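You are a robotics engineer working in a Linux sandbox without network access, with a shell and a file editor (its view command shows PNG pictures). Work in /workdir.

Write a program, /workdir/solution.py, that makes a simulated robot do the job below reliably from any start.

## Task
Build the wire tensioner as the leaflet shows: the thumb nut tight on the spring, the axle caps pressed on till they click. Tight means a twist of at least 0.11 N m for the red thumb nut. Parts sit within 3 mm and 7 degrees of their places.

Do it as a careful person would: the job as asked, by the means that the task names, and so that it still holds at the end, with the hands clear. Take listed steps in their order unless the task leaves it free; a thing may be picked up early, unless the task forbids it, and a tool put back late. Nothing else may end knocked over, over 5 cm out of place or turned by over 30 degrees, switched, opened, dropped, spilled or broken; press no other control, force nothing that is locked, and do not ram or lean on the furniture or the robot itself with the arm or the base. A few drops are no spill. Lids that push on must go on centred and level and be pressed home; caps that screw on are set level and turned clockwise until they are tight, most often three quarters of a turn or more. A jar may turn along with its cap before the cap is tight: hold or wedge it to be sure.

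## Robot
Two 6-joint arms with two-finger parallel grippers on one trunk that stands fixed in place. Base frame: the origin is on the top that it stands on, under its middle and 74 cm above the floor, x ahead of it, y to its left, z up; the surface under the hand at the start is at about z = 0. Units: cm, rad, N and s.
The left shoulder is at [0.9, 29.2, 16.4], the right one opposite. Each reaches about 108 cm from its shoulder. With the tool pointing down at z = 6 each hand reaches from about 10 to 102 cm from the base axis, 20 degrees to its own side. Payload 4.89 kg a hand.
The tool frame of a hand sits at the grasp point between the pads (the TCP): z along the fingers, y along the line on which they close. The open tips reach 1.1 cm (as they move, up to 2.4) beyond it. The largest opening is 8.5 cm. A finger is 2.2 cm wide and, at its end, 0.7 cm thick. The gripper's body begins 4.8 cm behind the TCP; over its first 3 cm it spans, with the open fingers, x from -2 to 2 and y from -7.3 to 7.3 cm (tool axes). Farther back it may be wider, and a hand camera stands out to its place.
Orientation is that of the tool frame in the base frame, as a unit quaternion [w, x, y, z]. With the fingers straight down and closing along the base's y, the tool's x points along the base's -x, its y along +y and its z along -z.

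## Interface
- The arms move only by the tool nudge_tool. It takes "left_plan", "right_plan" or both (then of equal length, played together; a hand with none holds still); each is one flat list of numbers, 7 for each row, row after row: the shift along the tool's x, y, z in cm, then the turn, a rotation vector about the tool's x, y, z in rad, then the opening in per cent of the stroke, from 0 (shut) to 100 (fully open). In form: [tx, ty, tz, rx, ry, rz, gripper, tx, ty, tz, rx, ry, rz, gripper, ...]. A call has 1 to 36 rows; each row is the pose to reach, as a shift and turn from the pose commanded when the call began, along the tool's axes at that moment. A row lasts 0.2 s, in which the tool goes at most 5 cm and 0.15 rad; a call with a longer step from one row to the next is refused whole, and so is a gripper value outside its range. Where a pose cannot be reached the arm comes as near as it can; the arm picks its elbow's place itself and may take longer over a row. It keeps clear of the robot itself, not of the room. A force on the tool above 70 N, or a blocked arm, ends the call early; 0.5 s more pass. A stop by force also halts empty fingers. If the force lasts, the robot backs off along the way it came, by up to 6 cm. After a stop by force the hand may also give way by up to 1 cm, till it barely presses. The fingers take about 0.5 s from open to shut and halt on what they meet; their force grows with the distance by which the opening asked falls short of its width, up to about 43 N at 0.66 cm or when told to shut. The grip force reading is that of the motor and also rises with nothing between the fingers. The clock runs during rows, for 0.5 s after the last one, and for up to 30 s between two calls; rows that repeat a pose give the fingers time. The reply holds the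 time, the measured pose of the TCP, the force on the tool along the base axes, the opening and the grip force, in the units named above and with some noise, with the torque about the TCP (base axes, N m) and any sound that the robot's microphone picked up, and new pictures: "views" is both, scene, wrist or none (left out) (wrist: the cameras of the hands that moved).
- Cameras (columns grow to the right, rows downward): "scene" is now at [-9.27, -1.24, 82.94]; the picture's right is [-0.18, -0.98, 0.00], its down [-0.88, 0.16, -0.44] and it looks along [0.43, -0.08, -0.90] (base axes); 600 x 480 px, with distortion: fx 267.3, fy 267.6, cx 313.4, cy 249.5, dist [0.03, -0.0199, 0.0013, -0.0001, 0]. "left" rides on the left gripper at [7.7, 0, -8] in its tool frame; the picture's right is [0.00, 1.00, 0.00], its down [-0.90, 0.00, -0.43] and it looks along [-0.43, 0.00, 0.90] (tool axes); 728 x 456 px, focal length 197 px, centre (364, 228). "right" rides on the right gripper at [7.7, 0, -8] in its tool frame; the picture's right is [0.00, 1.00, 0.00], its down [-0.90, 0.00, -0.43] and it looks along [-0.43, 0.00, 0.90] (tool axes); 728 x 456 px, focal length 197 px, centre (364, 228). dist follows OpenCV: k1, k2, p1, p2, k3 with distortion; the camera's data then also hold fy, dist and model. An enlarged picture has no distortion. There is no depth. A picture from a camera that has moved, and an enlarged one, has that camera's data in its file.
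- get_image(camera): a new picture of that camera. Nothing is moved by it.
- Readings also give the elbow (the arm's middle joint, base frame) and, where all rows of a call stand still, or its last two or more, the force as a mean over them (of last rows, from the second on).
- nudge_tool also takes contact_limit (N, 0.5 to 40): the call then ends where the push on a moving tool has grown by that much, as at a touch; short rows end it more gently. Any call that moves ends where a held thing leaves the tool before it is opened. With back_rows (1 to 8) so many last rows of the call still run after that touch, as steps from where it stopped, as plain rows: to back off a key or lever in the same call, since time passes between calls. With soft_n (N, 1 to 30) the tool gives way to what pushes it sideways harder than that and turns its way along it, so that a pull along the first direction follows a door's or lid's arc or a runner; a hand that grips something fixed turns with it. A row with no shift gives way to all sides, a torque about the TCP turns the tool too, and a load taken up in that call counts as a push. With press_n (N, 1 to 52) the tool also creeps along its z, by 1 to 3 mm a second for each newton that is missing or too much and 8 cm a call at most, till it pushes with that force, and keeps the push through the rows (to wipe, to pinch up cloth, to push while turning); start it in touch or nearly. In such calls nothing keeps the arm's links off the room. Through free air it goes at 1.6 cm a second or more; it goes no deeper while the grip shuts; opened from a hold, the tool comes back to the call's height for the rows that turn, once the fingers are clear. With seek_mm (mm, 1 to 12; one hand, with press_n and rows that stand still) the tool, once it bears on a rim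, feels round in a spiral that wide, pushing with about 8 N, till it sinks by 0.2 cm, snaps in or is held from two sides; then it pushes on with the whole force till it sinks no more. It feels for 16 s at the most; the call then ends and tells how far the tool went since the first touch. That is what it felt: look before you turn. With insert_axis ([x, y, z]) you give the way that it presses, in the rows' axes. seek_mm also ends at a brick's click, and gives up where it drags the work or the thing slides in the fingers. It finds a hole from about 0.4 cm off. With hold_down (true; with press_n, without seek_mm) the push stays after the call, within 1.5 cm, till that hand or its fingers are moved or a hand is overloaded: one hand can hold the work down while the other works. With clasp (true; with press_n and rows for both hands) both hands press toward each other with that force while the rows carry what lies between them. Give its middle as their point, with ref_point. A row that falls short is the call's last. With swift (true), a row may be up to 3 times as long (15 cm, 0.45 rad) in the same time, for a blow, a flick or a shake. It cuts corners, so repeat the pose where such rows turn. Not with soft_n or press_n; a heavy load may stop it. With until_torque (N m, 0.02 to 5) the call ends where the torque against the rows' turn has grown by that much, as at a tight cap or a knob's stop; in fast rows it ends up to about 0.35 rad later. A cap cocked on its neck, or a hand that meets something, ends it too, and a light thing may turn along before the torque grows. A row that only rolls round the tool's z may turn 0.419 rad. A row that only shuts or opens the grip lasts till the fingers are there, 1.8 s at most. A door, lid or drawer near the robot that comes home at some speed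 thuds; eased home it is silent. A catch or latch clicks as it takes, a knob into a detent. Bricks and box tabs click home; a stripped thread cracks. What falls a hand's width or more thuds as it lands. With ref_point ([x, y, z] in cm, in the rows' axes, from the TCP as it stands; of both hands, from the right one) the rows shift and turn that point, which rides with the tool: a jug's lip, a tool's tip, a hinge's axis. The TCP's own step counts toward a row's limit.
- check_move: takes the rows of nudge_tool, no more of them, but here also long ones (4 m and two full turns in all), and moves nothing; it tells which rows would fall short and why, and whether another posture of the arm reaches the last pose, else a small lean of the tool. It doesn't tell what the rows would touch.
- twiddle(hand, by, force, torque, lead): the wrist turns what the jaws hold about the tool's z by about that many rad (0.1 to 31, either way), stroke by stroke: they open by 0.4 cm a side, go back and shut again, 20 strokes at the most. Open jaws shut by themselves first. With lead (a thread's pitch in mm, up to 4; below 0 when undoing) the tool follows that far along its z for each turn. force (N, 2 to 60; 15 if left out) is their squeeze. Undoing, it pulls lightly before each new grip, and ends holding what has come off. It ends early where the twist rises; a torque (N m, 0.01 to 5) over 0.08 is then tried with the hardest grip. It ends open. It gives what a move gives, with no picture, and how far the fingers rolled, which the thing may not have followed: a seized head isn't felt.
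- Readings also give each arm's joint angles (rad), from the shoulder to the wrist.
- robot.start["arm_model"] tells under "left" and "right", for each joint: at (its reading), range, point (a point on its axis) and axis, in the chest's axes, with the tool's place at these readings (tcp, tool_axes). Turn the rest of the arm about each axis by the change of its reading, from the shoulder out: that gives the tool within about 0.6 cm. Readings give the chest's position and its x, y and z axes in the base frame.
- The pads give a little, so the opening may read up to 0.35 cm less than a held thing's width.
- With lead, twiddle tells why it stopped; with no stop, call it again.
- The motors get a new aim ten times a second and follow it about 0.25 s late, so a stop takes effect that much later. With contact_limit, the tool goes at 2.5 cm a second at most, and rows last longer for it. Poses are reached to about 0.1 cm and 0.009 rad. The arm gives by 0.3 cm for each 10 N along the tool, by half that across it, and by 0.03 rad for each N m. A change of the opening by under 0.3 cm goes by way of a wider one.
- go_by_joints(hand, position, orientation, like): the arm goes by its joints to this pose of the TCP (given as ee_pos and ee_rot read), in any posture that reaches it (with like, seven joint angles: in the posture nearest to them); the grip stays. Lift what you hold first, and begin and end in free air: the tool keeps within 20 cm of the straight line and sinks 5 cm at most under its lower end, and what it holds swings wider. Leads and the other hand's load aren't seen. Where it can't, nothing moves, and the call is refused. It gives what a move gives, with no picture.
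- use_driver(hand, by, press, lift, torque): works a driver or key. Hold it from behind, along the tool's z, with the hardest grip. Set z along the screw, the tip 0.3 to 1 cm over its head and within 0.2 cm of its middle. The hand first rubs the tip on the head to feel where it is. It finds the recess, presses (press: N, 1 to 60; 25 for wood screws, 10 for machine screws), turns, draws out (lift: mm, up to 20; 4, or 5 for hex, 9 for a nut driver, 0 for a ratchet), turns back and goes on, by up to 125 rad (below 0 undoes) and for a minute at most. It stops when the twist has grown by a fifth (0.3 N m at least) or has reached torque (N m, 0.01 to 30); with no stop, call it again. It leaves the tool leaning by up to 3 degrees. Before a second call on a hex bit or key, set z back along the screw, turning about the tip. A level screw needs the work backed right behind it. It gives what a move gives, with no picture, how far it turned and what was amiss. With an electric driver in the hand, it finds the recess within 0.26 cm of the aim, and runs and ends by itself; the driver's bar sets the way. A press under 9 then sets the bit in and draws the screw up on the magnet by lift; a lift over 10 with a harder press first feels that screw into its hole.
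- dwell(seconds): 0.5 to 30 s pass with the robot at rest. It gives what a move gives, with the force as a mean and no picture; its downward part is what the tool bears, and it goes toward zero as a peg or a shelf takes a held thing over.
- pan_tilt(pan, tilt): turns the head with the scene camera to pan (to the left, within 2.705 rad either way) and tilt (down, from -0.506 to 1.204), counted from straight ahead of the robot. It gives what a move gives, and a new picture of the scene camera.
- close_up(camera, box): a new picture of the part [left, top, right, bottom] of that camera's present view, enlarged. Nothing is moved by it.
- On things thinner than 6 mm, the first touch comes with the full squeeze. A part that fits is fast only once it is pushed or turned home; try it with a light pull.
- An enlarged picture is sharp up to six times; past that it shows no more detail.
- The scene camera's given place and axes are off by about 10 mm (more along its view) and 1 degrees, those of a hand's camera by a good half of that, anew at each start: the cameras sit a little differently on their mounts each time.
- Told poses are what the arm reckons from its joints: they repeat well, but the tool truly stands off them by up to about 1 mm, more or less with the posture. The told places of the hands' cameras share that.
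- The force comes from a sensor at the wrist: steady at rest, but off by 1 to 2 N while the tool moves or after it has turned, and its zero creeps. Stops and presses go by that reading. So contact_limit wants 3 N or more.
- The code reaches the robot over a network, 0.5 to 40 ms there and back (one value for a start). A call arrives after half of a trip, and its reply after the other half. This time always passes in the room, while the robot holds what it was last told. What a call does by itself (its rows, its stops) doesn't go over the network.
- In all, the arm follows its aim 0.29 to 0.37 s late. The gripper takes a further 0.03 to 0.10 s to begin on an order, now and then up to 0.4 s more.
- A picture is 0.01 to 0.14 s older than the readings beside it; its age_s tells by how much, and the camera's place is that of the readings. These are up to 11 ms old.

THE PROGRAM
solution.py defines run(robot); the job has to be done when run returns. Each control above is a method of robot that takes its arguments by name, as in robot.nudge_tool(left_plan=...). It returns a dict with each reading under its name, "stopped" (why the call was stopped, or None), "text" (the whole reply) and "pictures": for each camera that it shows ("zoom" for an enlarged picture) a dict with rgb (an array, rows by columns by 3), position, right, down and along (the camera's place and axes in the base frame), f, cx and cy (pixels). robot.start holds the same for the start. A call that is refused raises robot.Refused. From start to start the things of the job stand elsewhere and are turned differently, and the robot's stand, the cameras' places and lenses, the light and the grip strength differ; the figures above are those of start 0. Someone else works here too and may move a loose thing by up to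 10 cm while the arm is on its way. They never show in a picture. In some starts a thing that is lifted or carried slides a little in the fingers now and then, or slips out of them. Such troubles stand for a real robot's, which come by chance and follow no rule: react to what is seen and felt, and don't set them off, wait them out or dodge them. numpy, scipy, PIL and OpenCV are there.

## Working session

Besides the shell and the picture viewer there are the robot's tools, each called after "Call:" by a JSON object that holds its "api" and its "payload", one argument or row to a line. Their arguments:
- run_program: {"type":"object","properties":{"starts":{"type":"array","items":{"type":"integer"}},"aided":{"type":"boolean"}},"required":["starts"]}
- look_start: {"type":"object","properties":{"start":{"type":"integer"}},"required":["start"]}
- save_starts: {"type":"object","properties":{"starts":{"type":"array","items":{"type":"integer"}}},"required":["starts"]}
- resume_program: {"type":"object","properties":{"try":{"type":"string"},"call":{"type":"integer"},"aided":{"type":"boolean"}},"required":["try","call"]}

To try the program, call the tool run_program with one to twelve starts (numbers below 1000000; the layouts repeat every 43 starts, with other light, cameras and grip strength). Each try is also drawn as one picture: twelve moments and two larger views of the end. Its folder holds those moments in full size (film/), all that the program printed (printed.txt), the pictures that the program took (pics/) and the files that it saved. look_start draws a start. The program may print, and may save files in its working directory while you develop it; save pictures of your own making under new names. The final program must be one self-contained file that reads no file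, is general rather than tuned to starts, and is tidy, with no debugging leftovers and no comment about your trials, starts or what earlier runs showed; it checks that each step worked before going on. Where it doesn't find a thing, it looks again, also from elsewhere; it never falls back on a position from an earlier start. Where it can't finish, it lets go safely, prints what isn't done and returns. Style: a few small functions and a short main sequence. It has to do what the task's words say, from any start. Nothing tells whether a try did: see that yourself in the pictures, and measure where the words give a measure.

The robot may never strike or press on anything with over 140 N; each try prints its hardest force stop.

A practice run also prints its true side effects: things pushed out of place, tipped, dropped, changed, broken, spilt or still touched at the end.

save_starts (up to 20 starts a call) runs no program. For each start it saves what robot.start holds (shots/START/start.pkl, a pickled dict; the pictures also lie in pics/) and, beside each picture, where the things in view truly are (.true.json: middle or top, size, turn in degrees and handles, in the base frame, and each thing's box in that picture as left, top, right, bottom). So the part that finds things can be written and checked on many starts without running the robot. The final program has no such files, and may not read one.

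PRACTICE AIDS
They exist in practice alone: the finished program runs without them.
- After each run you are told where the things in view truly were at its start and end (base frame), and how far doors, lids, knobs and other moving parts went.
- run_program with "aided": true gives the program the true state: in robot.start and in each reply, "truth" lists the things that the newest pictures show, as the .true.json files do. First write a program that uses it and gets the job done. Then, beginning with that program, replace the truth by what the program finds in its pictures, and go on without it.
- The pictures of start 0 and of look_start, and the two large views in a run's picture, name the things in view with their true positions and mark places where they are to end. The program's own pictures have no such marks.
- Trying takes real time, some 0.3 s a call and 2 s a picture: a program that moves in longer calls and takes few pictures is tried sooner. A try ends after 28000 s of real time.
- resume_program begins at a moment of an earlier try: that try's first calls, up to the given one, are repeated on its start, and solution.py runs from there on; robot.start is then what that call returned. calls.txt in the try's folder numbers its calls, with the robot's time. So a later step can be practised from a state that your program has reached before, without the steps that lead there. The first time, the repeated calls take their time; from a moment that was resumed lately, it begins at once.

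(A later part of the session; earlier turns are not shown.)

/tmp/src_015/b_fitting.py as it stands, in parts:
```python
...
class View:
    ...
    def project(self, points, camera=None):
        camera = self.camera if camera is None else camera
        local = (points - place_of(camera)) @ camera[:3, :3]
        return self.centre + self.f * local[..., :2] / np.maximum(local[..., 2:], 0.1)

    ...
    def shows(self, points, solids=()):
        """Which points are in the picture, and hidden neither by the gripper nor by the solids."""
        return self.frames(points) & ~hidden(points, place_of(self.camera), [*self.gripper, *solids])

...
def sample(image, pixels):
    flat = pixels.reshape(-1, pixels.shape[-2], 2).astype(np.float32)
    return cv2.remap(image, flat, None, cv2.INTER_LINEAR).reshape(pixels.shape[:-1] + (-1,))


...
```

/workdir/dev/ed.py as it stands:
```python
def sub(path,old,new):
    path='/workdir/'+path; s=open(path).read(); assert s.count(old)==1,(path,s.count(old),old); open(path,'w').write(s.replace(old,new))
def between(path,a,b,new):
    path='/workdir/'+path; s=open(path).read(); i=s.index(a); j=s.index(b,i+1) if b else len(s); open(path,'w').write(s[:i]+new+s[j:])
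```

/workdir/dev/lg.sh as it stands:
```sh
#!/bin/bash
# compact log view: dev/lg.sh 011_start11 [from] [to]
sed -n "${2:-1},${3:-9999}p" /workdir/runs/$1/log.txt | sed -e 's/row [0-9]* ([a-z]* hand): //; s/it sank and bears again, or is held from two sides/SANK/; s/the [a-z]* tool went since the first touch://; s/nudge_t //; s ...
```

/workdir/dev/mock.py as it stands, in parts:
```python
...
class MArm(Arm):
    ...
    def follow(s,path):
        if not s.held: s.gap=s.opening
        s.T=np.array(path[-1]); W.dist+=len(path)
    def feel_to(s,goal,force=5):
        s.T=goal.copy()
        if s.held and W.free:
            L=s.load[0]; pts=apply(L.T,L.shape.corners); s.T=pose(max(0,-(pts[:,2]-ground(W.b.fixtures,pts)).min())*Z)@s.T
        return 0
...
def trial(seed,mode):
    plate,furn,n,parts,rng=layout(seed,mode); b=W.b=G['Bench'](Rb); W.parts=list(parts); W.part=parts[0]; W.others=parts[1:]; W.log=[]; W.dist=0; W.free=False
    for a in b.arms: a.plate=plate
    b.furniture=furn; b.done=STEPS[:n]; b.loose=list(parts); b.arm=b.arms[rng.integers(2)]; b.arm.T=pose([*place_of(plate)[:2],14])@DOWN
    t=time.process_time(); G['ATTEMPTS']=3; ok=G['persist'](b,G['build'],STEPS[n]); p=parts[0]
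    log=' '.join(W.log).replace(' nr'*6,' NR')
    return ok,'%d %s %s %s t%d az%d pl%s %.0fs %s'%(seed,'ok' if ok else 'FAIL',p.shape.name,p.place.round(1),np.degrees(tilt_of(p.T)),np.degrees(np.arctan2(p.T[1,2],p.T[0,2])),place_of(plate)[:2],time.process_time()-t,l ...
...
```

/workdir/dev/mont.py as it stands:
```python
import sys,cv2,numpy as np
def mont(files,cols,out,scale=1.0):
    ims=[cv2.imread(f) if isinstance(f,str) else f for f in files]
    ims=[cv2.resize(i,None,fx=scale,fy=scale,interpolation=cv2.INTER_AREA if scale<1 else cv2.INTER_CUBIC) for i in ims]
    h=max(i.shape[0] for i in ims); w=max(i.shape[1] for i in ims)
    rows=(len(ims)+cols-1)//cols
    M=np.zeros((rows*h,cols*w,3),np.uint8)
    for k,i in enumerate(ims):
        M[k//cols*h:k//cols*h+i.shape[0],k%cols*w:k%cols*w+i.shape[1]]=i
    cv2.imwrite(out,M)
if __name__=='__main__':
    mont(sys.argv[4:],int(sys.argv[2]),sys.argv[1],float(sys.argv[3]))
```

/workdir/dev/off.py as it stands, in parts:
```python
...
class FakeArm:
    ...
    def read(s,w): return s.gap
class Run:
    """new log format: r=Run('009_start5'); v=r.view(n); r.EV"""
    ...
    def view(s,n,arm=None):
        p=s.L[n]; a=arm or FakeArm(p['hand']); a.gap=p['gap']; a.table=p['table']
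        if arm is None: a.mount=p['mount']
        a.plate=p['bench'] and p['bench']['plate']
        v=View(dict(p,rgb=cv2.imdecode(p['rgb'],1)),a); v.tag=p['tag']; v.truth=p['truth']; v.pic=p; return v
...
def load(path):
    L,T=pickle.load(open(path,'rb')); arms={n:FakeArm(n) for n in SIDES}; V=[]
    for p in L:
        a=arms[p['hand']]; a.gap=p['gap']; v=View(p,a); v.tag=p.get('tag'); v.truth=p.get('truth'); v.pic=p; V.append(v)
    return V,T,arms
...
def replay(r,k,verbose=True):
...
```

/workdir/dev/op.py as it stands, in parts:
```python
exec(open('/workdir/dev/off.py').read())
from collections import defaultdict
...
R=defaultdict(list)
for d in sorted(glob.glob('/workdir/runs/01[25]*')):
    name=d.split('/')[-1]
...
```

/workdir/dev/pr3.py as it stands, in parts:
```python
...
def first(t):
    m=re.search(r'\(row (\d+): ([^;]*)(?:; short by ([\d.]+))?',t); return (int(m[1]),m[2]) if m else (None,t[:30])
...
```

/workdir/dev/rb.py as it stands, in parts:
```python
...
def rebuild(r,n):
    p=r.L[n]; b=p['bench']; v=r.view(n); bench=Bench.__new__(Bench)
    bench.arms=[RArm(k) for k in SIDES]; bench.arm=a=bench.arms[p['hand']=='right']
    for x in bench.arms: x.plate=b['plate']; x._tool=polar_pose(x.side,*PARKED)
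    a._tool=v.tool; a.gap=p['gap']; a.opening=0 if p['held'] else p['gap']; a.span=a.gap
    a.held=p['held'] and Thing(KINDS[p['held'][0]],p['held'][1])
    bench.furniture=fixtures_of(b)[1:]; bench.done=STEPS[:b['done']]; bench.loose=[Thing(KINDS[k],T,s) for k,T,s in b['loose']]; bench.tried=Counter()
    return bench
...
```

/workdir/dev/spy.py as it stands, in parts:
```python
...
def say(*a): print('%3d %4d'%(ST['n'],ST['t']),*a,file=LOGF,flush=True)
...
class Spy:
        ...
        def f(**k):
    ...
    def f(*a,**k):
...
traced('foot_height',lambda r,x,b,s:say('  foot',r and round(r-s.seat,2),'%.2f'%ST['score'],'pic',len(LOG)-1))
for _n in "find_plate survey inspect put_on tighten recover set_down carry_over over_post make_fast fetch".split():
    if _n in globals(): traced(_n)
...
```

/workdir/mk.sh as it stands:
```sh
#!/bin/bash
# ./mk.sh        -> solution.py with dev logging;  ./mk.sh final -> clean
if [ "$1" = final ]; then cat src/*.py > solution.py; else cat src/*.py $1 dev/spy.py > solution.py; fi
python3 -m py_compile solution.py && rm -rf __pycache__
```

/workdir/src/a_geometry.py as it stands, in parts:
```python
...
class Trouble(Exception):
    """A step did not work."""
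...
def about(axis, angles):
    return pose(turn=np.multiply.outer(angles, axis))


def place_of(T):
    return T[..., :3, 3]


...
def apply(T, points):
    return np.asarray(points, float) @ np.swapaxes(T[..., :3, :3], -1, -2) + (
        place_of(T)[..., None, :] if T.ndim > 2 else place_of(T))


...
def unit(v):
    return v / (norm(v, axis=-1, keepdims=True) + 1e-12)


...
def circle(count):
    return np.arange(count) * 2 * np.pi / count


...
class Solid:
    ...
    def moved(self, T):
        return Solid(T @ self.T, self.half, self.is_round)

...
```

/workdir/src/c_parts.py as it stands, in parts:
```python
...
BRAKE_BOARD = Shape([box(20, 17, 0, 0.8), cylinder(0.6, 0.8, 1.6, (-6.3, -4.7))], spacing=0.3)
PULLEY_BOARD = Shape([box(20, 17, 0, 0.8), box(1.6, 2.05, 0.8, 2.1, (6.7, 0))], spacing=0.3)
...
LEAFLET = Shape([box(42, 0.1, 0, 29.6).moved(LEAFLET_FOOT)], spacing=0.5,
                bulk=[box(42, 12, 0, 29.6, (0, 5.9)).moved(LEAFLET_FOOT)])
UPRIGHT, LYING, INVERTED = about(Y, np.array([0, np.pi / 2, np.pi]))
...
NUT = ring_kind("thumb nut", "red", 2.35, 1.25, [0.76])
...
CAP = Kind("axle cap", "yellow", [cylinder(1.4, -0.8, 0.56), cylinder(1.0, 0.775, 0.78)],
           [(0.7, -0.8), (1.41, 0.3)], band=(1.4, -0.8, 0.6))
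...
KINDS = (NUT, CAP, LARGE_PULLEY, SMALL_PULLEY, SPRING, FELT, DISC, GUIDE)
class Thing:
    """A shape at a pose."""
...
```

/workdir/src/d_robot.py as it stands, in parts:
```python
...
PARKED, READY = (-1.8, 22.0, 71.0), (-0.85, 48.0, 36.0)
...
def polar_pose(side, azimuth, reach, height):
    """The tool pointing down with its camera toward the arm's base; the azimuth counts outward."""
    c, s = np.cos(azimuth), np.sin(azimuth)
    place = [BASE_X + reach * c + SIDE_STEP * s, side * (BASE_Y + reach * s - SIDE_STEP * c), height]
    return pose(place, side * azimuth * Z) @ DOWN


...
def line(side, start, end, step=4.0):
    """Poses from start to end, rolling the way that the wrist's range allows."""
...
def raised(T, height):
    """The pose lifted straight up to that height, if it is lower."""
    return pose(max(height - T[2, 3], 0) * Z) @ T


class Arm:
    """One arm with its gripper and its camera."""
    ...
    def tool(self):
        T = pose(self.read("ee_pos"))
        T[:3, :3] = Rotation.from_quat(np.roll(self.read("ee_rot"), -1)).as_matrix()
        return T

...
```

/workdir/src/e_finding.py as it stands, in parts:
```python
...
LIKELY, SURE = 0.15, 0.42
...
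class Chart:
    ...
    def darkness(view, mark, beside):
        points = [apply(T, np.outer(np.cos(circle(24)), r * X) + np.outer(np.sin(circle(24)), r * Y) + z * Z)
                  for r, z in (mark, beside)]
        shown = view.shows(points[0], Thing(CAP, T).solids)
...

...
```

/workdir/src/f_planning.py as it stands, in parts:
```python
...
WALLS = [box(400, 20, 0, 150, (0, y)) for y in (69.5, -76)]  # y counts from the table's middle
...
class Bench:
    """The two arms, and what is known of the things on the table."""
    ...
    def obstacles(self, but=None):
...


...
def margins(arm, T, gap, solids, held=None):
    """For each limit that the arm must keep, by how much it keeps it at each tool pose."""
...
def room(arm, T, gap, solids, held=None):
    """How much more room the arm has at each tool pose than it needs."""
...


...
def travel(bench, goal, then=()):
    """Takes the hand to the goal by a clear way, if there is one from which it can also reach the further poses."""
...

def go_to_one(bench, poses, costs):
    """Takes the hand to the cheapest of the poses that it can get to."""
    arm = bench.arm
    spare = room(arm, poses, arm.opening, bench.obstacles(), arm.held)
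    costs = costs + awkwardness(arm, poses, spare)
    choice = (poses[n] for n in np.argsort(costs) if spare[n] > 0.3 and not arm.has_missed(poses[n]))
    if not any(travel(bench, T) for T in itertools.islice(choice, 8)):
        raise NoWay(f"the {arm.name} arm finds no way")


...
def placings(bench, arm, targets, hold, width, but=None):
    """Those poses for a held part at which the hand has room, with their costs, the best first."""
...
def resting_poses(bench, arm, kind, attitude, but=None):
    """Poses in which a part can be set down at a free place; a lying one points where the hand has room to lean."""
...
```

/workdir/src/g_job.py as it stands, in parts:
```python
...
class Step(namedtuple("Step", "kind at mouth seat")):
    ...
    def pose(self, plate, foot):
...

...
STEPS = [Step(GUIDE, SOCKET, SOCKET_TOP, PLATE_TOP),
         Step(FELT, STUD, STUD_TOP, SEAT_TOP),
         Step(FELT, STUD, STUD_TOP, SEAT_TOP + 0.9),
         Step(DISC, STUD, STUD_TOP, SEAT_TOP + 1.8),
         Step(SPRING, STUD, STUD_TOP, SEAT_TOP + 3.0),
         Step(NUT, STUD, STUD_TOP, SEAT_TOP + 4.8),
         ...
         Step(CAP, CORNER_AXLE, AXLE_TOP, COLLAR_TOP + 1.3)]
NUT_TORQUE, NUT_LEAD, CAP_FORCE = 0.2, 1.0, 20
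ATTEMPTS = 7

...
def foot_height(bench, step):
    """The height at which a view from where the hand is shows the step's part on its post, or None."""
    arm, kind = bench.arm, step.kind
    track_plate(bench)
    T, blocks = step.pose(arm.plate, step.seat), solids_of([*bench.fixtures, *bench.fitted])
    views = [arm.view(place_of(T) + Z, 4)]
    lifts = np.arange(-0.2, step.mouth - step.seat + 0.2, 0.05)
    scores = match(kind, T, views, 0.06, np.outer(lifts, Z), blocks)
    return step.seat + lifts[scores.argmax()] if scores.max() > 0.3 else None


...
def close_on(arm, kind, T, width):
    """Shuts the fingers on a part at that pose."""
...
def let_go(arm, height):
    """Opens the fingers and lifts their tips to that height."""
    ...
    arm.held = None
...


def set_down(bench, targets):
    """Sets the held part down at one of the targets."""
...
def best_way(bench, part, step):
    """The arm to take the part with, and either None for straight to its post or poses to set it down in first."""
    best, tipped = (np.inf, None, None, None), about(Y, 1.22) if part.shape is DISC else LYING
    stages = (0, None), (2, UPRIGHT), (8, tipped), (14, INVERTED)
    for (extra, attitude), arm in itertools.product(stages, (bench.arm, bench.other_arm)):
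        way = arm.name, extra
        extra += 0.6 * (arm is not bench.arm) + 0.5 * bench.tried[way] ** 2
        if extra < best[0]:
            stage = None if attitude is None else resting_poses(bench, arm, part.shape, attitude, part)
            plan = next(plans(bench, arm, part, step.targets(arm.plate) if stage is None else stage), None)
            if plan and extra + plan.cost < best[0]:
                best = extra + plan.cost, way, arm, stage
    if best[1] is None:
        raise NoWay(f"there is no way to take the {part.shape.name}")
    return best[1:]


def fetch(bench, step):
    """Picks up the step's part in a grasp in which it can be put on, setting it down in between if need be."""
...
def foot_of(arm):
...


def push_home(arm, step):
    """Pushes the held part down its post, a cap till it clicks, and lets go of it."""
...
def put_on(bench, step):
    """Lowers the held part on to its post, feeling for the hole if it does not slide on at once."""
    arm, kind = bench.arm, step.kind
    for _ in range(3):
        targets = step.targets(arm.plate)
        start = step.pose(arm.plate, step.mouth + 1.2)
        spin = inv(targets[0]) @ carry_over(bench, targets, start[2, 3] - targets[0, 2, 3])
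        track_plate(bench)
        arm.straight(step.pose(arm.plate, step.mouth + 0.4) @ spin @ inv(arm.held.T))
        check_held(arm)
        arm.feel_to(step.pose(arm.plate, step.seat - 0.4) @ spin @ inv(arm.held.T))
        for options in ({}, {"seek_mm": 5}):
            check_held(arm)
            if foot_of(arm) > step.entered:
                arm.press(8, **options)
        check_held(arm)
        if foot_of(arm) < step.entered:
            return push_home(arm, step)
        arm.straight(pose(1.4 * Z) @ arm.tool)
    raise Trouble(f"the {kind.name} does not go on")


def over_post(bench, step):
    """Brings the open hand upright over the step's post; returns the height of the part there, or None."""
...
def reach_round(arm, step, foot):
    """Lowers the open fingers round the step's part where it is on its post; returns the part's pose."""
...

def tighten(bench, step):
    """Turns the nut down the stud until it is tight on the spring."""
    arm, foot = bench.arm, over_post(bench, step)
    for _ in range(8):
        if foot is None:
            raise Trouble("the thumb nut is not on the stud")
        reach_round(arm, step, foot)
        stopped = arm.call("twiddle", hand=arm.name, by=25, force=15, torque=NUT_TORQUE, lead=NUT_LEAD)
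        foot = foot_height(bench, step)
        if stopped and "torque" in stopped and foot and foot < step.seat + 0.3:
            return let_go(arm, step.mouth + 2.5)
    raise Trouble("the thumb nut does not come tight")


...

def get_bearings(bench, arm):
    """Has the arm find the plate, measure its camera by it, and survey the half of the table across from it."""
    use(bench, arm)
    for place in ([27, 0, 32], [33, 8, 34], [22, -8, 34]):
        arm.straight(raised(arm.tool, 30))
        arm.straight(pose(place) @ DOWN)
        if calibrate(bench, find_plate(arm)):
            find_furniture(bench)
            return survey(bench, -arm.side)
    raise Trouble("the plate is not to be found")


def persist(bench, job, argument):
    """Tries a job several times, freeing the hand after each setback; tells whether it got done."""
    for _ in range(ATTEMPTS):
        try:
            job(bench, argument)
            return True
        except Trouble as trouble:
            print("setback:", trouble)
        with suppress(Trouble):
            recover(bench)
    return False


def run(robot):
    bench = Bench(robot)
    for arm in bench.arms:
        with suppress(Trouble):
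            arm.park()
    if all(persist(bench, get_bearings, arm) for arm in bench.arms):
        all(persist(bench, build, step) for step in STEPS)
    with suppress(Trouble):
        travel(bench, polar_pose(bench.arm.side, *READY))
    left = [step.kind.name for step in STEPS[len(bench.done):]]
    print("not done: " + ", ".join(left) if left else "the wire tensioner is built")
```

```bash
cd /workdir && cat > dev/capd.py <<'E'
exec(open('/workdir/dev/off.py').read())
import os
if not os.path.exists('/tmp/caps.pkl'):
    D=[]
    for d in sorted(glob.glob('/workdir/runs/01[25]*')):
        name=d.split('/')[-1]; r=Run(name)
        for k,e in enumerate(r.EV):
            if e['stack'][-1]=='inspect' and e['bench']['done']>=8:
                vs,charts,found,truth,fx=replay(r,k,False)
                D+=[(name,k,e['views'],f.T) for f in found if f.shape is CAP]
    pickle.dump(D,open('/tmp/caps.pkl','wb'))
D=pickle.load(open('/tmp/caps.pkl','rb')); R={}
ang=circle(24); rad=np.stack([np.cos(ang),np.sin(ang),0*ang],1)
def cues(T,v):
    eye=unit(apply(inv(T),place_of(v.camera)))
    def dk(mark,beside,shown):
        if not shown.any(): return np.nan
        a,b=(sample(v.rgb,v.project(apply(T,r*rad[shown]+z*Z))).sum() for r,z in (mark,beside)); return 1-a/b
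    sh=rad@eye>0.6
    g=max(dk((0.7,z),(0.7,z-0.15),sh)/2+dk((0.7,z),(0.7,z+0.12),sh)/2 for z in np.linspace(0.2,0.4,9))
    h=dk((0.15,-0.8),(0.47,-0.8),np.full(24,eye[2]<-0.3))
    return g,h
for name,k,ns,T in D:
    r=R.setdefault(name,None) or Run(name); R[name]=r; vs=[r.view(n) for n in ns]
    if T[2,2]<-0.5: T=T@INVERTED
    print(name,k,T[:3,2].round(1),'true',[np.round(cues(T,v),2) for v in vs],'flipped',[np.round(cues(T@INVERTED,v),2) for v in vs])
E
python3 dev/capd.py | sed 's/array//g; s/  */ /g'
```

```text
012_start11 11 [-0. 0. 1.] true [([nan, nan]), ([nan, nan])] flipped [([ nan, -0.01]), ([ nan, -0.03])]
012_start11 12 [-0. 0. 1.] true [([nan, nan]), ([nan, nan])] flipped [([ nan, -0.01]), ([ nan, -0.01])]
012_start7 11 [0. 0. 1.] true [([nan, nan]), ([nan, nan])] flipped [([ nan, -0.01]), ([ nan, 0.02])]
012_start7 12 [0. 0. 1.] true [([nan, nan]), ([nan, nan])] flipped [([ nan, 0.01]), ([ nan, 0.01])]
012_start7 13 [-0. 1. -0.] true [([0.35, nan]), ([0.35, 0.56], dtype=float32)] flipped [([0.01, nan]), ([ 0., nan])]
015_start0 12 [-0. -0. 1.] true [([nan, nan]), ([nan, nan])] flipped [([ nan, -0.02]), ([ nan, -0.02])]
015_start0 12 [0. 0. 1.] true [([nan, nan]), ([nan, nan])] flipped [([nan, -0.]), ([ nan, -0.11])]
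015_start0 13 [-0.4 -0.9 0. ] true [([0.24, nan]), ([0.19, nan])] flipped [([ 0., nan]), ([ 0. , -0.01], dtype=float32)]
015_start0 14 [0. 0. 1.] true [([nan, nan]), ([-0., nan])] flipped [([ nan, 0.01]), ([ 0.02, -0.06], dtype=float32)]
015_start14 10 [0. 0. 1.] true [([nan, nan]), ([nan, nan])] flipped [([ nan, -0.04]), ([ nan, 0.01])]
015_start14 11 [-0. -0. 1.] true [([nan, nan]), ([nan, nan])] flipped [([ nan, 0.01]), ([nan, 0.])]
015_start15 13 [-0. -0. 1.] true [([nan, nan]), ([nan, nan])] flipped [([ nan, -0.01]), ([ nan, 0.01])]
015_start15 13 [-0. -0. 1.] true [([nan, nan]), ([nan, nan])] flipped [([ nan, 0.01]), ([ nan, 0.01])]
015_start15 14 [-0. 0. 1.] true [([nan, nan]), ([nan, nan])] flipped [([ nan, 0.01]), ([nan, 0.])]
015_start18 11 [0. 0. 1.] true [([nan, nan]), ([nan, nan])] flipped [([ nan, 0.02]), ([ nan, 0.01])]
015_start18 12 [0. 0. 1.] true [([nan, nan]), ([nan, nan])] flipped [([ nan, 0.02]), ([ nan, 0.02])]
015_start19 12 [0. 0. 1.] true [([nan, nan]), ([0.06, nan])] flipped [([nan, -0.]), ([ 0.08, -0.01], dtype=float32)]
015_start19 12 [ 0.1 -1. 0. ] true [([0.13, 0.51], dtype=float32), ([0.2 , 0.63], dtype=float32)] flipped [([0.01, nan]), ([0.01, nan])]
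015_start19 13 [ 0.1 -1. -0. ] true [([0.18, nan]), ([0.19, nan])] flipped [([0.01, nan]), ([0.01, nan])]
015_start19 14 [-0. -1. 0.] true [([0.19, 0.17], dtype=float32), ([0.12, nan])] flipped [([0.01, nan]), ([0.01, nan])]
015_start19 15 [-0. -1. -0.] true [([0.17, 0.22], dtype=float32), ([0.13, nan])] flipped [([0.01, nan]), ([0.01, nan])]
015_start19 16 [-0. -1. -0.] true [([0.17, 0.28], dtype=float32), ([0.22, nan])] flipped [([0.01, nan]), ([0.01, nan])]
015_start19 17 [-0. -1. 0.] true [([0.17, 0.21], dtype=float32), ([0.15, nan])] flipped [([0.01, nan]), ([ 0., nan])]
015_start19 18 [ 0. -1. 0.] true [([0.21, 0.37], dtype=float32), ([0.24, nan])] flipped [([0.01, nan]), ([0. , 0.16], dtype=float32)]
015_start19 19 [-0.4 -0.9 0. ] true [([0.15, nan]), ([0.23, 0.36], dtype=float32)] flipped [([ 0.01, -0.04], dtype=float32), ([0.01, nan])]
015_start2 11 [0. 0. 1.] true [([nan, nan]), ([0.13, nan])] flipped [([nan, -0.]), ([ 0.01, -0.02], dtype=float32)]
015_start2 11 [0. 0. 1.] true [([nan, nan]), ([0.06, nan])] flipped [([nan, -0.]), ([ 0.05, -0. ], dtype=float32)]
015_start2 12 [0. 0. 1.] true [([nan, nan]), ([nan, nan])] flipped [([nan, -0.]), ([nan, -0.])]
```

```bash
cd /workdir/dev && python3 - <<'E'
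from ed import *
between('src/e_finding.py','def cap_marks','def distinct','''def darkness(T, views, mark, beside):
    """How much darker the upper side of one ring (radius, height) on a part shows than that of another."""
    outward = about(Z, circle(24))[:, :3, 0]
    rings = np.array([apply(T, radius * outward + height * Z) for radius, height in (mark, beside)])
    rings = rings[:, rings[0, :, 2] > T[2, 3] + 0.4]
    dark, light = np.ones(2) + sum(sample(view.rgb, view.project(rings)).sum((1, 2))
                                   for view in views if rings.size and view.shows(rings[0]).all())
    return 1 - dark / light


def right_way_up(thing, views, earlier):
    """The thing, turned over if need be: a cap by its groove or hole, a part with like ends as it was known to be."""
    kind, ways = thing.shape, [thing.T, thing.T @ INVERTED]
    if kind is not CAP:
        same = [old for old in earlier if old.shape is kind and norm(old.place - thing.place) < 3]
        over = kind.reversible and bool(same) and same[0].T[:3, 2] @ thing.T[:3, 2] < -0.5
    elif abs(thing.T[2, 2]) > 0.7:
        upright = int(thing.T[2, 2] > 0)
        over = upright == (darkness(ways[upright], views, (0.15, -0.8), (0.47, -0.8)) > 0.1)
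    else:
        over = np.argmax([max(darkness(T, views, (0.7, z), (0.7, z - 0.15)) for z in np.linspace(0.2, 0.4, 9))
                          for T in ways])
    return Thing(kind, ways[int(over)], thing.score)


''')
E
cd ..; python3 - <<'E'
exec(open('/workdir/dev/off.py').read())
D=pickle.load(open('/tmp/caps.pkl','rb')); R={}
for name,k,ns,T in D:
    r=R.setdefault(name,None) or Run(name); R[name]=r; vs=[r.view(n) for n in ns]
    if T[2,2]<-0.5: T=T@INVERTED
    res=[right_way_up(Thing(CAP,t),vs,[]).T[:3,2]@T[:3,2] for t in (T,T@INVERTED)]
    print(name,k,np.round(res), [round(max(darkness(t, vs, (0.7, z), (0.7, z - 0.15)) for z in np.linspace(0.2, 0.4, 9)),3) for t in (T,T@INVERTED)] if abs(T[2,2])<.7 else round(darkness(T@INVERTED,vs,(0.15, -0.8), (0.47, -0.8)),3))
E
```

```text
012_start11 11 [1. 1.] -0.02
012_start11 12 [1. 1.] -0.009
012_start7 11 [1. 1.] 0.004
012_start7 12 [1. 1.] 0.011
012_start7 13 [1. 1.] [np.float64(0.316), np.float64(0.002)]
015_start0 12 [1. 1.] -0.021
015_start0 12 [1. 1.] -0.053
015_start0 13 [1. 1.] [np.float64(0.13), np.float64(0.008)]
015_start0 14 [1. 1.] -0.028
015_start14 10 [1. 1.] -0.012
015_start14 11 [1. 1.] 0.008
015_start15 13 [1. 1.] -0.004
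015_start15 13 [1. 1.] 0.011
015_start15 14 [1. 1.] 0.009
015_start18 11 [1. 1.] 0.014
015_start18 12 [1. 1.] 0.02
015_start19 12 [1. 1.] -0.006
015_start19 12 [1. 1.] [np.float64(0.13), np.float64(0.011)]
015_start19 13 [1. 1.] [np.float64(0.184), np.float64(0.0)]
015_start19 14 [1. 1.] [np.float64(0.157), np.float64(0.011)]
015_start19 15 [1. 1.] [np.float64(0.148), np.float64(0.007)]
015_start19 16 [1. 1.] [np.float64(0.141), np.float64(0.004)]
015_start19 17 [1. 1.] [np.float64(0.153), np.float64(0.005)]
015_start19 18 [1. 1.] [np.float64(0.173), np.float64(0.006)]
015_start19 19 [1. 1.] [np.float64(0.177), np.float64(0.006)]
015_start2 11 [1. 1.] -0.011
015_start2 11 [1. 1.] -0.0
015_start2 12 [1. 1.] -0.002
```

```bash
cd /workdir/dev && python3 - <<'E'
from ed import *
sub('src/g_job.py','''    """The height at which a view from where the hand is shows the step's part on its post, or None."""''','''    """The height at which a view from where the hand is clearly shows the step's part on its post, or None."""''')
sub('src/g_job.py','if scores.max() > 0.3 else None','if scores.max() > SURE else None')
sub('src/g_job.py','''    """The arm to take the part with, and either None for straight to its post or poses to set it down in first."""''','''    """The best way to take the part: its name, the arm, and poses to set the part down in first, if it must be."""''')
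between('src/g_job.py','def tighten(','def get_bearings','''def grip_on_post(bench, step):
    """Shuts the fingers on the step's part where it is on its post; tells whether it is there."""
    arm, foot = bench.arm, over_post(bench, step) or step.seat
    try:
        close_on(arm, step.kind, reach_round(arm, step, foot), step.kind.band[0])
    except Trouble:
        let_go(arm, step.mouth + 2.5)
    return arm.held is not None


def tighten(bench, step):
    """Turns the nut down the stud until it is tight; one that only spins is lifted off, to be turned over."""
    arm, foot = bench.arm, over_post(bench, step)
    for _ in range(5):
        if foot is None:
            break
        reach_round(arm, step, foot)
        stopped = arm.call("twiddle", hand=arm.name, by=25, force=15, torque=NUT_TORQUE, lead=NUT_LEAD)
        foot = foot_height(bench, step)
        if stopped and "torque" in stopped and foot and foot < step.seat + PLAY:
            return let_go(arm, step.mouth + 2.5)
    if foot and foot < step.seat + PLAY:
        close_on(arm, NUT, reach_round(arm, step, foot) @ INVERTED, NUT.band[0])
        if arm.feel_to(pose(2 * Z) @ arm.tool) > 0.5:
            let_go(arm, step.mouth + 2.5)
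    raise Trouble("the thumb nut is not tight on the spring")


def make_fast(bench, step):
    """Sees to it, by touch if in doubt, that the part is down on its seat, and a cap clicked on."""
    for pushes in range(3):
        foot = foot_height(bench, step)
        seated = foot < step.seat + PLAY if foot else pushes > 0
        if seated and (step.kind is not CAP or pushes == 2 or any(arm.clicks for arm in bench.arms)):
            return
        if not grip_on_post(bench, step):
            break
        push_home(bench.arm, step)
    raise Trouble(f"the {step.kind.name} does not sit in its place")


def build(bench, step):
    """Fetches the step's part, unless an earlier attempt has left it on its post, puts it on and makes it fast."""
    if not (bench.retrying and grip_on_post(bench, step)):
        fetch(bench, step)
        put_on(bench, step)
    bench.last_seen = apply(bench.arm.plate, [*step.at, 0])
    push_home(bench.arm, step)
    (tighten if step.kind is NUT else make_fast)(bench, step)
    bench.done.append(step)
    bench.loose = [thing for thing in bench.loose if thing.shape in bench.wanted or thing.score > SURE]
    bench.tried, bench.last_seen = Counter(), None
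    for arm in bench.arms:
        arm.missed, arm.clicks = [], 0


def put_aside(bench):
    """Sets the held part down at a free place, or failing that where it is."""
    arm = bench.arm
    arm.span = arm.read("finger_gap")
    with suppress(Trouble):
        rise(bench, 14)
        for attitude in (UPRIGHT, INVERTED, LYING):
            targets = resting_poses(bench, arm, arm.held.shape, attitude)
            if placings(bench, arm, targets, inv(arm.held.T), arm.span):
                return set_down(bench, targets)
    if arm.held and arm.read("finger_gap") > 0.3:
        arm.feel_to(pose(-arm.tool[2, 3] * Z) @ arm.tool, 4)


def recover(bench):
    """Frees the hand and lifts it."""
    arm = bench.arm
    if arm.held and arm.read("finger_gap") > 0.3:
        with suppress(Trouble):
            put_aside(bench)
    if arm.held:
        bench.last_seen = arm.load[0].place * [1, 1, 0]
    let_go(arm, 0)
    rise(bench, 13)


''')
sub('src/g_job.py','''        if foot_of(arm) < step.entered:
            return push_home(arm, step)
''','''        if foot_of(arm) < step.entered:
            return
''')
sub('src/g_job.py','NUT_TORQUE, NUT_LEAD, CAP_FORCE = 0.2, 1.0, 20\n','NUT_TORQUE, NUT_LEAD, CAP_FORCE, PLAY = 0.2, 1.0, 20, 0.3\n')
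between('src/g_job.py','def persist',None,'''def persist(bench, job, argument):
    """Tries a job several times, freeing the hand after each setback; tells whether it got done."""
    for attempt in range(ATTEMPTS):
        bench.retrying = attempt > 0
        try:
            job(bench, argument)
            return True
        except Trouble as trouble:
            print("setback:", trouble)
        with suppress(Trouble):
            if bench.arm:
                recover(bench)
    return False


def run(robot):
    bench = Bench(robot)
    if all(persist(bench, get_bearings, arm) for arm in bench.arms):
        all(persist(bench, build, step) for step in STEPS)
        with suppress(Trouble):
            travel(bench, polar_pose(bench.arm.side, *READY))
    left = [step.kind.name for step in STEPS[len(bench.done):]]
    print("not done: " + ", ".join(left) if left else "the wire tensioner is built")
''')
sub('src/f_planning.py','def go_to_one(','''def rise(bench, height):
    """Lifts the hand straight up toward that height, as far as the arm has room."""
    arm = bench.arm
    path = np.array([arm.tool, *line(arm.side, arm.tool, raised(arm.tool, height), 1.0)])
    spare = margins(arm, path, arm.read("finger_gap"), bench.obstacles())
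    free = (spare > np.minimum(spare[:, :1], 0) - 0.3).all(0)
    arm.follow(path[1:np.append(free, False).argmin()])


def go_to_one(''')
E
cd ..; ./mk.sh; sed -i 's/"find_plate survey inspect put_on tighten recover set_down carry_over over_post make_fast fetch"/"find_plate survey inspect put_on tighten recover set_down carry_over over_post make_fast fetch grip_on_post put_aside"/' dev/spy.py
sed -i "s/    for a in b.arms: a.plate=plate/    b.walls=[w.moved(pose(place_of(plate)*Y)) for w in WALLS]\n    for a in b.arms: a.plate=plate/" dev/mock.py
sed -i "s/bench.tried=Counter()/bench.tried=Counter(); bench.walls=[w.moved(pose(place_of(b['plate'])*Y)) for w in WALLS]/" dev/rb.py
cat > dev/mkres.py <<'E'
"""python3 dev/mkres.py run call [retry] -> dev/_res.py : devrun that continues with the bench state as logged before that call"""
import sys,pickle,re,numpy as np
run,call=sys.argv[1],int(sys.argv[2]); L,EV=pickle.load(open('/workdir/runs/%s/log.pkl'%run,'rb'))
past=[p for p in L if p['call']<=call and p['bench']]; log=open('/workdir/runs/%s/log.txt'%run).read()
A={}
for h in ('left','right'):
    p=[p for p in past if p['hand']==h][-1]; A[h]=dict(mount=p['mount'].tolist(),table=p['table'].tolist(),plate=p['bench']['plate'].tolist(),tip=float(re.findall(r'calibrate %s True.*tip (\S+)'%h,log)[0]))
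p=past[-1]; b=p['bench']
S=dict(A=A,hand=p['hand'],furn=[(k,T.tolist()) for k,T in b['furn']],done=b['done'],loose=[(k,T.tolist(),float(s)) for k,T,s in b['loose']],held=p['held'] and (p['held'][0],p['held'][1].tolist()))
open('/workdir/dev/_res.py','w').write('''
STATE=%r
def restore(robot):
    bench=Bench(robot); S=STATE
    robot.start.setdefault('pictures',{})
    for a in bench.arms:
        s=S['A'][a.name]; a.mount,a.table,a.plate,a.near_error=np.array(s['mount']),np.array(s['table']),np.array(s['plate']),s['tip']; a.opening=a.read('finger_gap')
        robot.start['pictures'][a.name]=robot.get_image(camera=a.name)['pictures'][a.name]
        if a.name==S['hand']: bench.arm=a
    bench.furniture=[Thing([BRAKE_BOARD,PULLEY_BOARD,LEAFLET][k],np.array(T)) for k,T in S['furn']]
    bench.done=STEPS[:S['done']]; bench.loose=[Thing(KINDS[k],np.array(T),s) for k,T,s in S['loose']]
    bench.walls=[w.moved(pose(place_of(np.array(S['A']['left']['plate']))*Y)) for w in WALLS]
    if S['held'] and bench.arm.read('grip_force')>5: bench.arm.held=Thing(KINDS[S['held'][0]],np.array(S['held'][1]),0.55); bench.arm.span=bench.arm.read('finger_gap'); bench.arm.opening=0
    return bench
'''%S+open(sys.argv[3]).read())
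E
cat > /tmp/body.py <<'E'
def devrun(robot):
    bench=restore(robot); step=STEPS[5]
    tw=Arm.call; n=[0]
    def call(s,c,**k):
        if c=='twiddle':
            n[0]+=1
            if n[0]<=5: k['by']=2
        return tw(s,c,**k)
    Arm.call=call
    try: tighten(bench,step)
    except Trouble as e: recover(bench)
    persist(bench,build,step)
E
python3 dev/mkres.py 015_start1 289 /tmp/body.py && ./mk.sh dev/_res.py; (timeout 1500 python3 dev/mock.py 0 30 hard > /tmp/mh.txt 2>&1 &) ; (timeout 1500 python3 dev/mock.py 0 30 odd > /tmp/mo.txt 2>&1 &)
```

```text
(no output)
```

Call:
{"api": "resume_program", "payload": {
  "try": "015_start1",
  "call": 289,
  "aided": true
}}

```text
start 1: the program ran to its end; ended at 844 s after 105 calls; force stops 1, the hardest at 70 N; side effects: none; picture: runs/016_start1/film.png
truly, at the start (base frame, cm): felt pad middle [20.6, 27.1, 1.3], turned 140.0 degrees; felt pad middle [-4.1, 16.6, 0.5], turned 20.0 degrees; pressure disc middle [25.8, 12.8, 1.4], turned 143.0 degrees; brake spring middle [19.3, 12.2, 1.7], turned 35.0 degrees; large wire pulley middle [24.7, -40.4, 0.6], turned -180.0 degrees; small wire pulley middle [10.8, -25.1, 1.4], turned 161.0 degrees; wire guide middle [20.9, -18.1, 2.6], turned 81.0 degrees; red thumb nut middle [-0.6, -8.3, 0.7], turned -137.0 degrees; axle cap middle [28.6, -30.4, 0.8], turned 92.0 degrees; tensioner leaflet middle [43.5, 1.2, 13.3], turned -97.0 degrees; grease tin middle [56.0, -51.0, 3.0], turned -78.0 degrees; flux tin middle [49.0, -59.0, 1.8], turned -78.0 degrees; pulley board middle [16.8, -23.6, 1.1], turned -89.0 degrees
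truly, at the end (base frame, cm): felt pad middle [24.1, 4.1, 2.6], turned 126.0 degrees; felt pad middle [24.1, 4.1, 3.5], turned -33.0 degrees; pressure disc middle [24.1, 4.1, 4.6], turned 126.0 degrees; brake spring middle [24.0, 4.0, 6.1], turned -33.0 degrees; large wire pulley middle [24.7, -40.4, 0.6], turned -180.0 degrees; small wire pulley middle [10.8, -25.1, 1.4], turned 161.0 degrees; wire guide middle [21.7, 8.7, 3.4], turned 71.0 degrees; red thumb nut middle [24.1, 4.1, 7.6], turned 129.0 degrees; tensioner plate middle [21.8, 1.7, 4.1], turned -109.0 degrees; tensioner leaflet middle [43.5, 1.2, 13.3], turned -97.0 degrees; brake board middle [19.2, 21.9, 0.8], turned -87.0 degrees; pulley board middle [16.8, -23.6, 1.1], turned -89.0 degrees
```

```bash
cd /workdir && W=200 dev/lg.sh 016_start1; cat runs/016_start1/printed.txt; cat /tmp/mh.txt /tmp/mo.txt
```

```text
 5 467 plate [-0. -0.01] -0.000 0.56 pic 0
 6 467 foot 0.0 0.64 pic 1
 9 492 plate [0.01 0.01] 0.002 0.51 pic 2
 10 492 foot 0.0 0.68 pic 3
 13 515 plate [0.01 -0.02] -0.001 0.49 pic 4
 14 515 foot 0.05 0.68 pic 5
 17 538 plate [-0.01 -0.02] -0.001 0.48 pic 6
 18 538 foot 0.0 0.66 pic 7
 21 560 plate [0.01 0.02] 0.001 0.47 pic 8
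 22 560 foot 0.05 0.64 pic 9
 25 576 plate [-0.03 -0. ] -0.001 0.49 pic 10
 26 576 foot 0.1 0.62 pic 11
 29 582 !! TROUBLE in tighten : the thumb nut is not tight on the spring
 33 587 held 0.10 [-0.05 -0.01 0.06] [0. 0.01 -0. ] 0.60 pic 12
 34 590 touch [16.04, 18.03, 3.53]
 40 599 ===== thumb nut real 660
 47 607 renew #0 inspect 0.3s thumb nut 0.67 [16. 18.1 1.4] tilt 179 err [-0.09 0.09 -0.07] tt 180
 47 607 way ('right', 8) 3.3s
 55 623 held 0.16 [0.12 -0.02 0.05] [0. -0.03 -0. ] 0.77 pic 16
 55 623 pick (([-0.95, -0.02, 2.49]), 'pitch 118', 'lean 59', 'gap', 2.36)
 58 626 held 0.07 [-0.04 0. 0.04] [0. -0.01 -0. ] 0.69 pic 17
 59 630 touch [15.21, 16.07, 3.76]
 68 641 renew #1 inspect 0.3s thumb nut 0.65 [15.5 18.1 2. ] tilt 89 err [-0.09 0.06 -0.02] tt 90
 68 641 way ('right', 0) 3.9s
 77 660 held 0.12 [0.12 0. -0. ] [-0. 0. 0.] 0.63 pic 21
 77 660 pick (([0.17, 0. , 2.03]), 'pitch 60', 'lean 29', 'gap', 2.36)
 80 663 held 0.02 [0.01 -0. -0.02] [0. 0. 0.] 0.62 pic 22
 81 663 plate [0.01 0.01] 0.010 0.41 pic 23
 83 666 touch [23.02, 2.76, 9.84]
 85 673 seek SANK [0.1, -0.06, -0.47] [23.08, 2.7, 9.32]
 85 673 in thumb nut foot 0.55 post-part [-0.02 0.14 0.03]
 90 679 plate [0.05 0.02] -0.006 0.47 pic 24
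 91 679 foot 0.6 0.72 pic 25
 94 745 plate [-0.04 -0.02] -0.002 0.53 pic 26
 95 745 foot 0.3 0.66 pic 27
 98 806 plate [-0.01 0.04] 0.001 0.53 pic 28
 99 806 foot 0.05 0.67 pic 29
101 840 twiddle ['hand', 'by', 'force', 'torque', 'lead'] the twist at the wrist rose to the torque asked for [24.02, 4.07, 9.6]
102 840 plate [0.04 -0.05] -0.001 0.51 pic 30
103 840 foot 0.05 0.72 pic 31
105 843 END done 6 real 1064 pics 32
0 ok felt pad [48.9 42.5  0.4] t0 az0 pl[27.  4.] 2s >l p0/l0
1 ok axle cap [ 38.  -13.6   0.8] t0 az0 pl[27.  4.] 2s p0/l0
2 ok pressure disc [ 39.1 -15.5   0.6] t0 az0 pl[27. -1.] 2s p0/l0
3 ok spring [ 5.1 31.9  0.9] t0 az0 pl[27. -6.] 48s >r >l p59/l59
4 ok pressure disc [ 45.9 -16.8   0.6] t0 az0 pl[27.  9.] 2s p0/l0
5 ok felt pad [44.5 36.5  0.4] t0 az0 pl[27.  9.] 3s >l p0/l0
6 ok large pulley [41.4 26.8  0.6] t0 az0 pl[27.  4.] 2s p0/l0
7 ok axle cap [39.9 13.8  0.8] t0 az0 pl[27.  4.] 2s p0/l0
8 ok axle cap [33.2 -4.8  0.7] t89 az-32 pl[27. -1.] 8s stage8 p90/l15 p59/l29
9 ok small pulley [  7.9 -30.5   0.6] t0 az0 pl[27.  9.] 5s p15/l15
10 ok felt pad [41.4 43.7  0.4] t0 az0 pl[27.  9.] 2s >l p0/l0
11 ok axle cap [ 38.2 -29.6   0.8] t0 az0 pl[17. -6.] 4s >r p0/l0
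12 ok small pulley [ 28.8 -32.6   1.1] t22 az-88 pl[27. -1.] 2s p15/l11
13 ok axle cap [41.   1.7  0.8] t0 az0 pl[27.  9.] 2s p0/l0
14 ok axle cap [23.6 46.7  0.8] t0 az0 pl[17.  9.] 4s p0/l0
15 ok felt pad [19.6 36.7  0.4] t0 az0 pl[27.  4.] 3s p15/l15
16 ok wire guide [47.2 42.8  1.8] t0 az0 pl[27.  4.] 1s p0/l0
17 ok thumb nut [24.9 42.8  1.1] t25 az88 pl[27.  9.] 4s >r p30/l4
18 ok axle cap [ 46.7 -39.    0.8] t0 az0 pl[27. -1.] 2s >r p0/l0
19 ok felt pad [36.4  8.6  0.4] t0 az0 pl[27. -1.] 2s p0/l0
20 ok thumb nut [ 16.6 -16.8   1.2] t36 az176 pl[27. -1.] 5s >l p14/l21
21 ok axle cap [  0.  -10.2   0.8] t0 az0 pl[22.  9.] 18s >r nr p0/l0
22 ok felt pad [36.9 -7.4  0.4] t0 az0 pl[27. -1.] 2s p0/l0
23 ok large pulley [ 10.4 -30.9   0.6] t0 az0 pl[17.  4.] 6s p15/l15
24 ok felt pad [18.  34.4  0.4] t0 az0 pl[22. -1.] 3s p0/l0
25 ok wire guide [ 31.6 -40.1   1.8] t0 az0 pl[27. -6.] 3s >l p0/l0
26 ok axle cap [ 37.2 -21.8   0.7] t89 az0 pl[27. -1.] 8s stage8 p90/l0 p59/l29
27 ok felt pad [ 8.3 -7.6  0.4] t0 az0 pl[17.  4.] 2s p0/l0
28 ok spring [37.3  7.3  0.9] t0 az0 pl[27.  9.] 3s p0/l0
29 ok felt pad [ 23.5 -43.7   0.4] t0 az0 pl[27. -6.] 2s >l p0/l0
0 ok axle cap [12.7 33.1  0.8] t180 az14 pl[27.  4.] 16s >r stage8 p150/l30 p59/l29
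1 ok axle cap [28.7 -9.6  1.5] t89 az103 pl[27.  4.] 7s p59/l30
2 ok spring [11.6 -6.4  0.9] t180 az60 pl[27. -1.] 15s stage8 p150/l30 p59/l29
3 ok pressure disc [ 27.7 -11.5   2.1] t180 az31 pl[27. -6.] 15s stage14 p180/l0 stage8 p120/l59 p0/l0
4 ok axle cap [26.   3.4  2.3] t180 az103 pl[27.  9.] 7s [there is no way to take the axle cap]
5 ok axle cap [15.3  3.8  0.7] t89 az170 pl[27.  9.] 10s stage8 p90/l0 p59/l30
6 ok wire guide [ 42.4 -35.3   0.6] t89 az172 pl[27.  4.] 4s stage2 >l stage2 p59/l29 p0/l0
7 ok pressure disc [ 17.3 -15.6   0.6] t180 az-19 pl[27.  4.] 11s stage14 p180/l0 stage8 p120/l59 p0/l0
8 ok pressure disc [ 16.3 -26.2   0.6] t179 az-110 pl[27. -1.] 7s >l stage8 p120/l59 p0/l0
9 ok spring [  7.9 -30.5   0.7] t89 az118 pl[27.  9.] 4s >l [there is no way to take the spring]
10 ok axle cap [19.9 15.1  0.8] t180 az91 pl[27.  9.] 19s stage8 p150/l30 p59/l29
11 ok pressure disc [17.5  7.   1.4] t180 az-80 pl[17. -6.] 13s stage8 >r stage8 p120/l59 p0/l0
12 ok wire guide [25.6 33.2  0.6] t89 az-86 pl[27. -1.] 2s p59/l30
13 ok pressure disc [ 40.8 -24.4   0.6] t180 az-22 pl[27.  9.] 11s stage14 p180/l0 stage8 p120/l59 p0/l0
14 ok axle cap [-2.2 20.8  0.8] t180 az84 pl[17.  9.] 31s >r stage14 p180/l0 stage8 p120/l59 p59/l30
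15 ok axle cap [28.5 39.6  0.7] t89 az-60 pl[27.  4.] 8s p59/l30
16 ok wire guide [ 35.6 -23.6   1. ] t89 az68 pl[27.  4.] 4s >l p59/l30
17 ok pressure disc [ 31.6 -24.3   0.6] t179 az179 pl[27.  9.] 9s stage8 >r stage8 p120/l59 p0/l0
18 ok pressure disc [37.4 31.6  0.6] t180 az139 pl[27. -1.] 6s stage8 p120/l59 p0/l0
19 ok axle cap [24.2 -8.2  2.3] t180 az40 pl[27. -1.] 19s stage8 p150/l30 p59/l29
20 ok axle cap [40.5 24.1  0.7] t89 az-178 pl[27. -1.] 8s p59/l30
21 ok wire guide [  9.8 -16.2   0.6] t89 az163 pl[22.  9.] 7s >r p44/l45
22 ok axle cap [ 7.9 -0.   0.7] t89 az60 pl[27. -1.] 2s nr [there is no way to the axle cap]
23 ok spring [ 10.4 -30.9   0.7] t89 az-16 pl[17.  4.] 6s stage8 p90/l14 p59/l29
24 ok axle cap [18.  34.4  0.8] t179 az-168 pl[22. -1.] 16s stage8 p150/l30 p59/l29
25 ok axle cap [28.8  1.7  2.2] t89 az104 pl[27. -6.] 6s p59/l33
26 ok spring [20.  36.   0.7] t89 az7 pl[27. -1.] 2s >r p45/l44
27 ok spring [10.6 24.3  1.5] t89 az-83 pl[17.  4.] 4s p59/l30
28 ok pressure disc [41.  34.3  0.6] t180 az-153 pl[27.  9.] 7s >l stage8 p120/l59 p0/l0
29 ok axle cap [32.2 32.6  0.8] t180 az129 pl[27. -6.] 16s stage8 p150/l30 p59/l29
```

```bash
cd /workdir && tail -6 runs/016_start1/calls.txt; cat > /tmp/body.py <<'E'
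def devrun(robot):
    bench=restore(robot); step=STEPS[5]; arm=bench.arm
    for tq in (0.2,0.3,0.4,0.55,0.8):
        foot=over_post(bench,step); reach_round(arm,step,foot or step.seat)
        arm.call("twiddle", hand=arm.name, by=3, force=15, torque=tq, lead=NUT_LEAD)
        say(tq,arm.reply['text'].replace('\n',' | ')[:900])
        let_go(arm,step.mouth+2.5)
    over_post(bench,step)
E
python3 dev/mkres.py 016_start1 999 /tmp/body.py 2>&1 | tail -1; sed -i "s/tip=float(re.findall(r'calibrate %s True.\*tip (\\\\S+)'%h,log)\[0\])/tip=float((re.findall(r'calibrate %s True.*tip (\\\\S+)'%h,log)+[-0.07])[0])/" dev/mkres.py; sed -i "s/p=\[p for p in past if p\['hand'\]==h\]\[-1\]/p=([past[-1]]+[p for p in past if p['hand']==h])[-1]/" dev/mkres.py; python3 dev/mkres.py 016_start1 999 /tmp/body.py && ./mk.sh dev/_res.py
```

```text
389 808.2 s nudge_tool
390 840.8 s twiddle
391 840.9 s close_up
392 841.0 s close_up
393 842.5 s nudge_tool
394 843.9 s nudge_tool
IndexError: list index out of range
```

Call:
{"api": "resume_program", "payload": {
  "try": "016_start1",
  "call": 394,
  "aided": true
}}

```text
start 1: the program ran to its end; ended at 987 s after 46 calls; force stops 0; side effects: none; picture: runs/017_start1/film.png
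truly, at the start (base frame, cm): felt pad middle [20.6, 27.1, 1.3], turned 140.0 degrees; felt pad middle [-4.1, 16.6, 0.5], turned 20.0 degrees; pressure disc middle [25.8, 12.8, 1.4], turned 143.0 degrees; brake spring middle [19.3, 12.2, 1.7], turned 35.0 degrees; large wire pulley middle [24.7, -40.4, 0.6], turned -180.0 degrees; small wire pulley middle [10.8, -25.1, 1.4], turned 161.0 degrees; wire guide middle [20.9, -18.1, 2.6], turned 81.0 degrees; red thumb nut middle [-0.6, -8.3, 0.7], turned -137.0 degrees; axle cap middle [28.6, -30.4, 0.8], turned 92.0 degrees; tensioner leaflet middle [43.5, 1.2, 13.3], turned -97.0 degrees; grease tin middle [56.0, -51.0, 3.0], turned -78.0 degrees; flux tin middle [49.0, -59.0, 1.8], turned -78.0 degrees; pulley board middle [16.8, -23.6, 1.1], turned -89.0 degrees
truly, at the end (base frame, cm): felt pad middle [24.1, 4.3, 2.6], turned 127.0 degrees; felt pad middle [24.1, 4.3, 3.5], turned -32.0 degrees; pressure disc middle [24.2, 4.2, 4.6], turned 127.0 degrees; brake spring middle [24.0, 4.1, 6.1], turned -32.0 degrees; large wire pulley middle [24.7, -40.4, 0.6], turned -180.0 degrees; small wire pulley middle [10.8, -25.1, 1.4], turned 161.0 degrees; wire guide middle [21.7, 8.8, 3.4], turned 71.0 degrees; red thumb nut middle [24.1, 4.2, 7.6], turned 120.0 degrees; axle cap middle [4.0, -25.9, 0.8], turned -124.0 degrees; tensioner plate middle [21.8, 1.8, 4.1], turned -109.0 degrees; tensioner leaflet middle [43.5, 1.2, 13.3], turned -97.0 degrees; brake board middle [19.2, 21.9, 0.8], turned -87.0 degrees; pulley board middle [16.8, -23.6, 1.1], turned -89.0 degrees
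```

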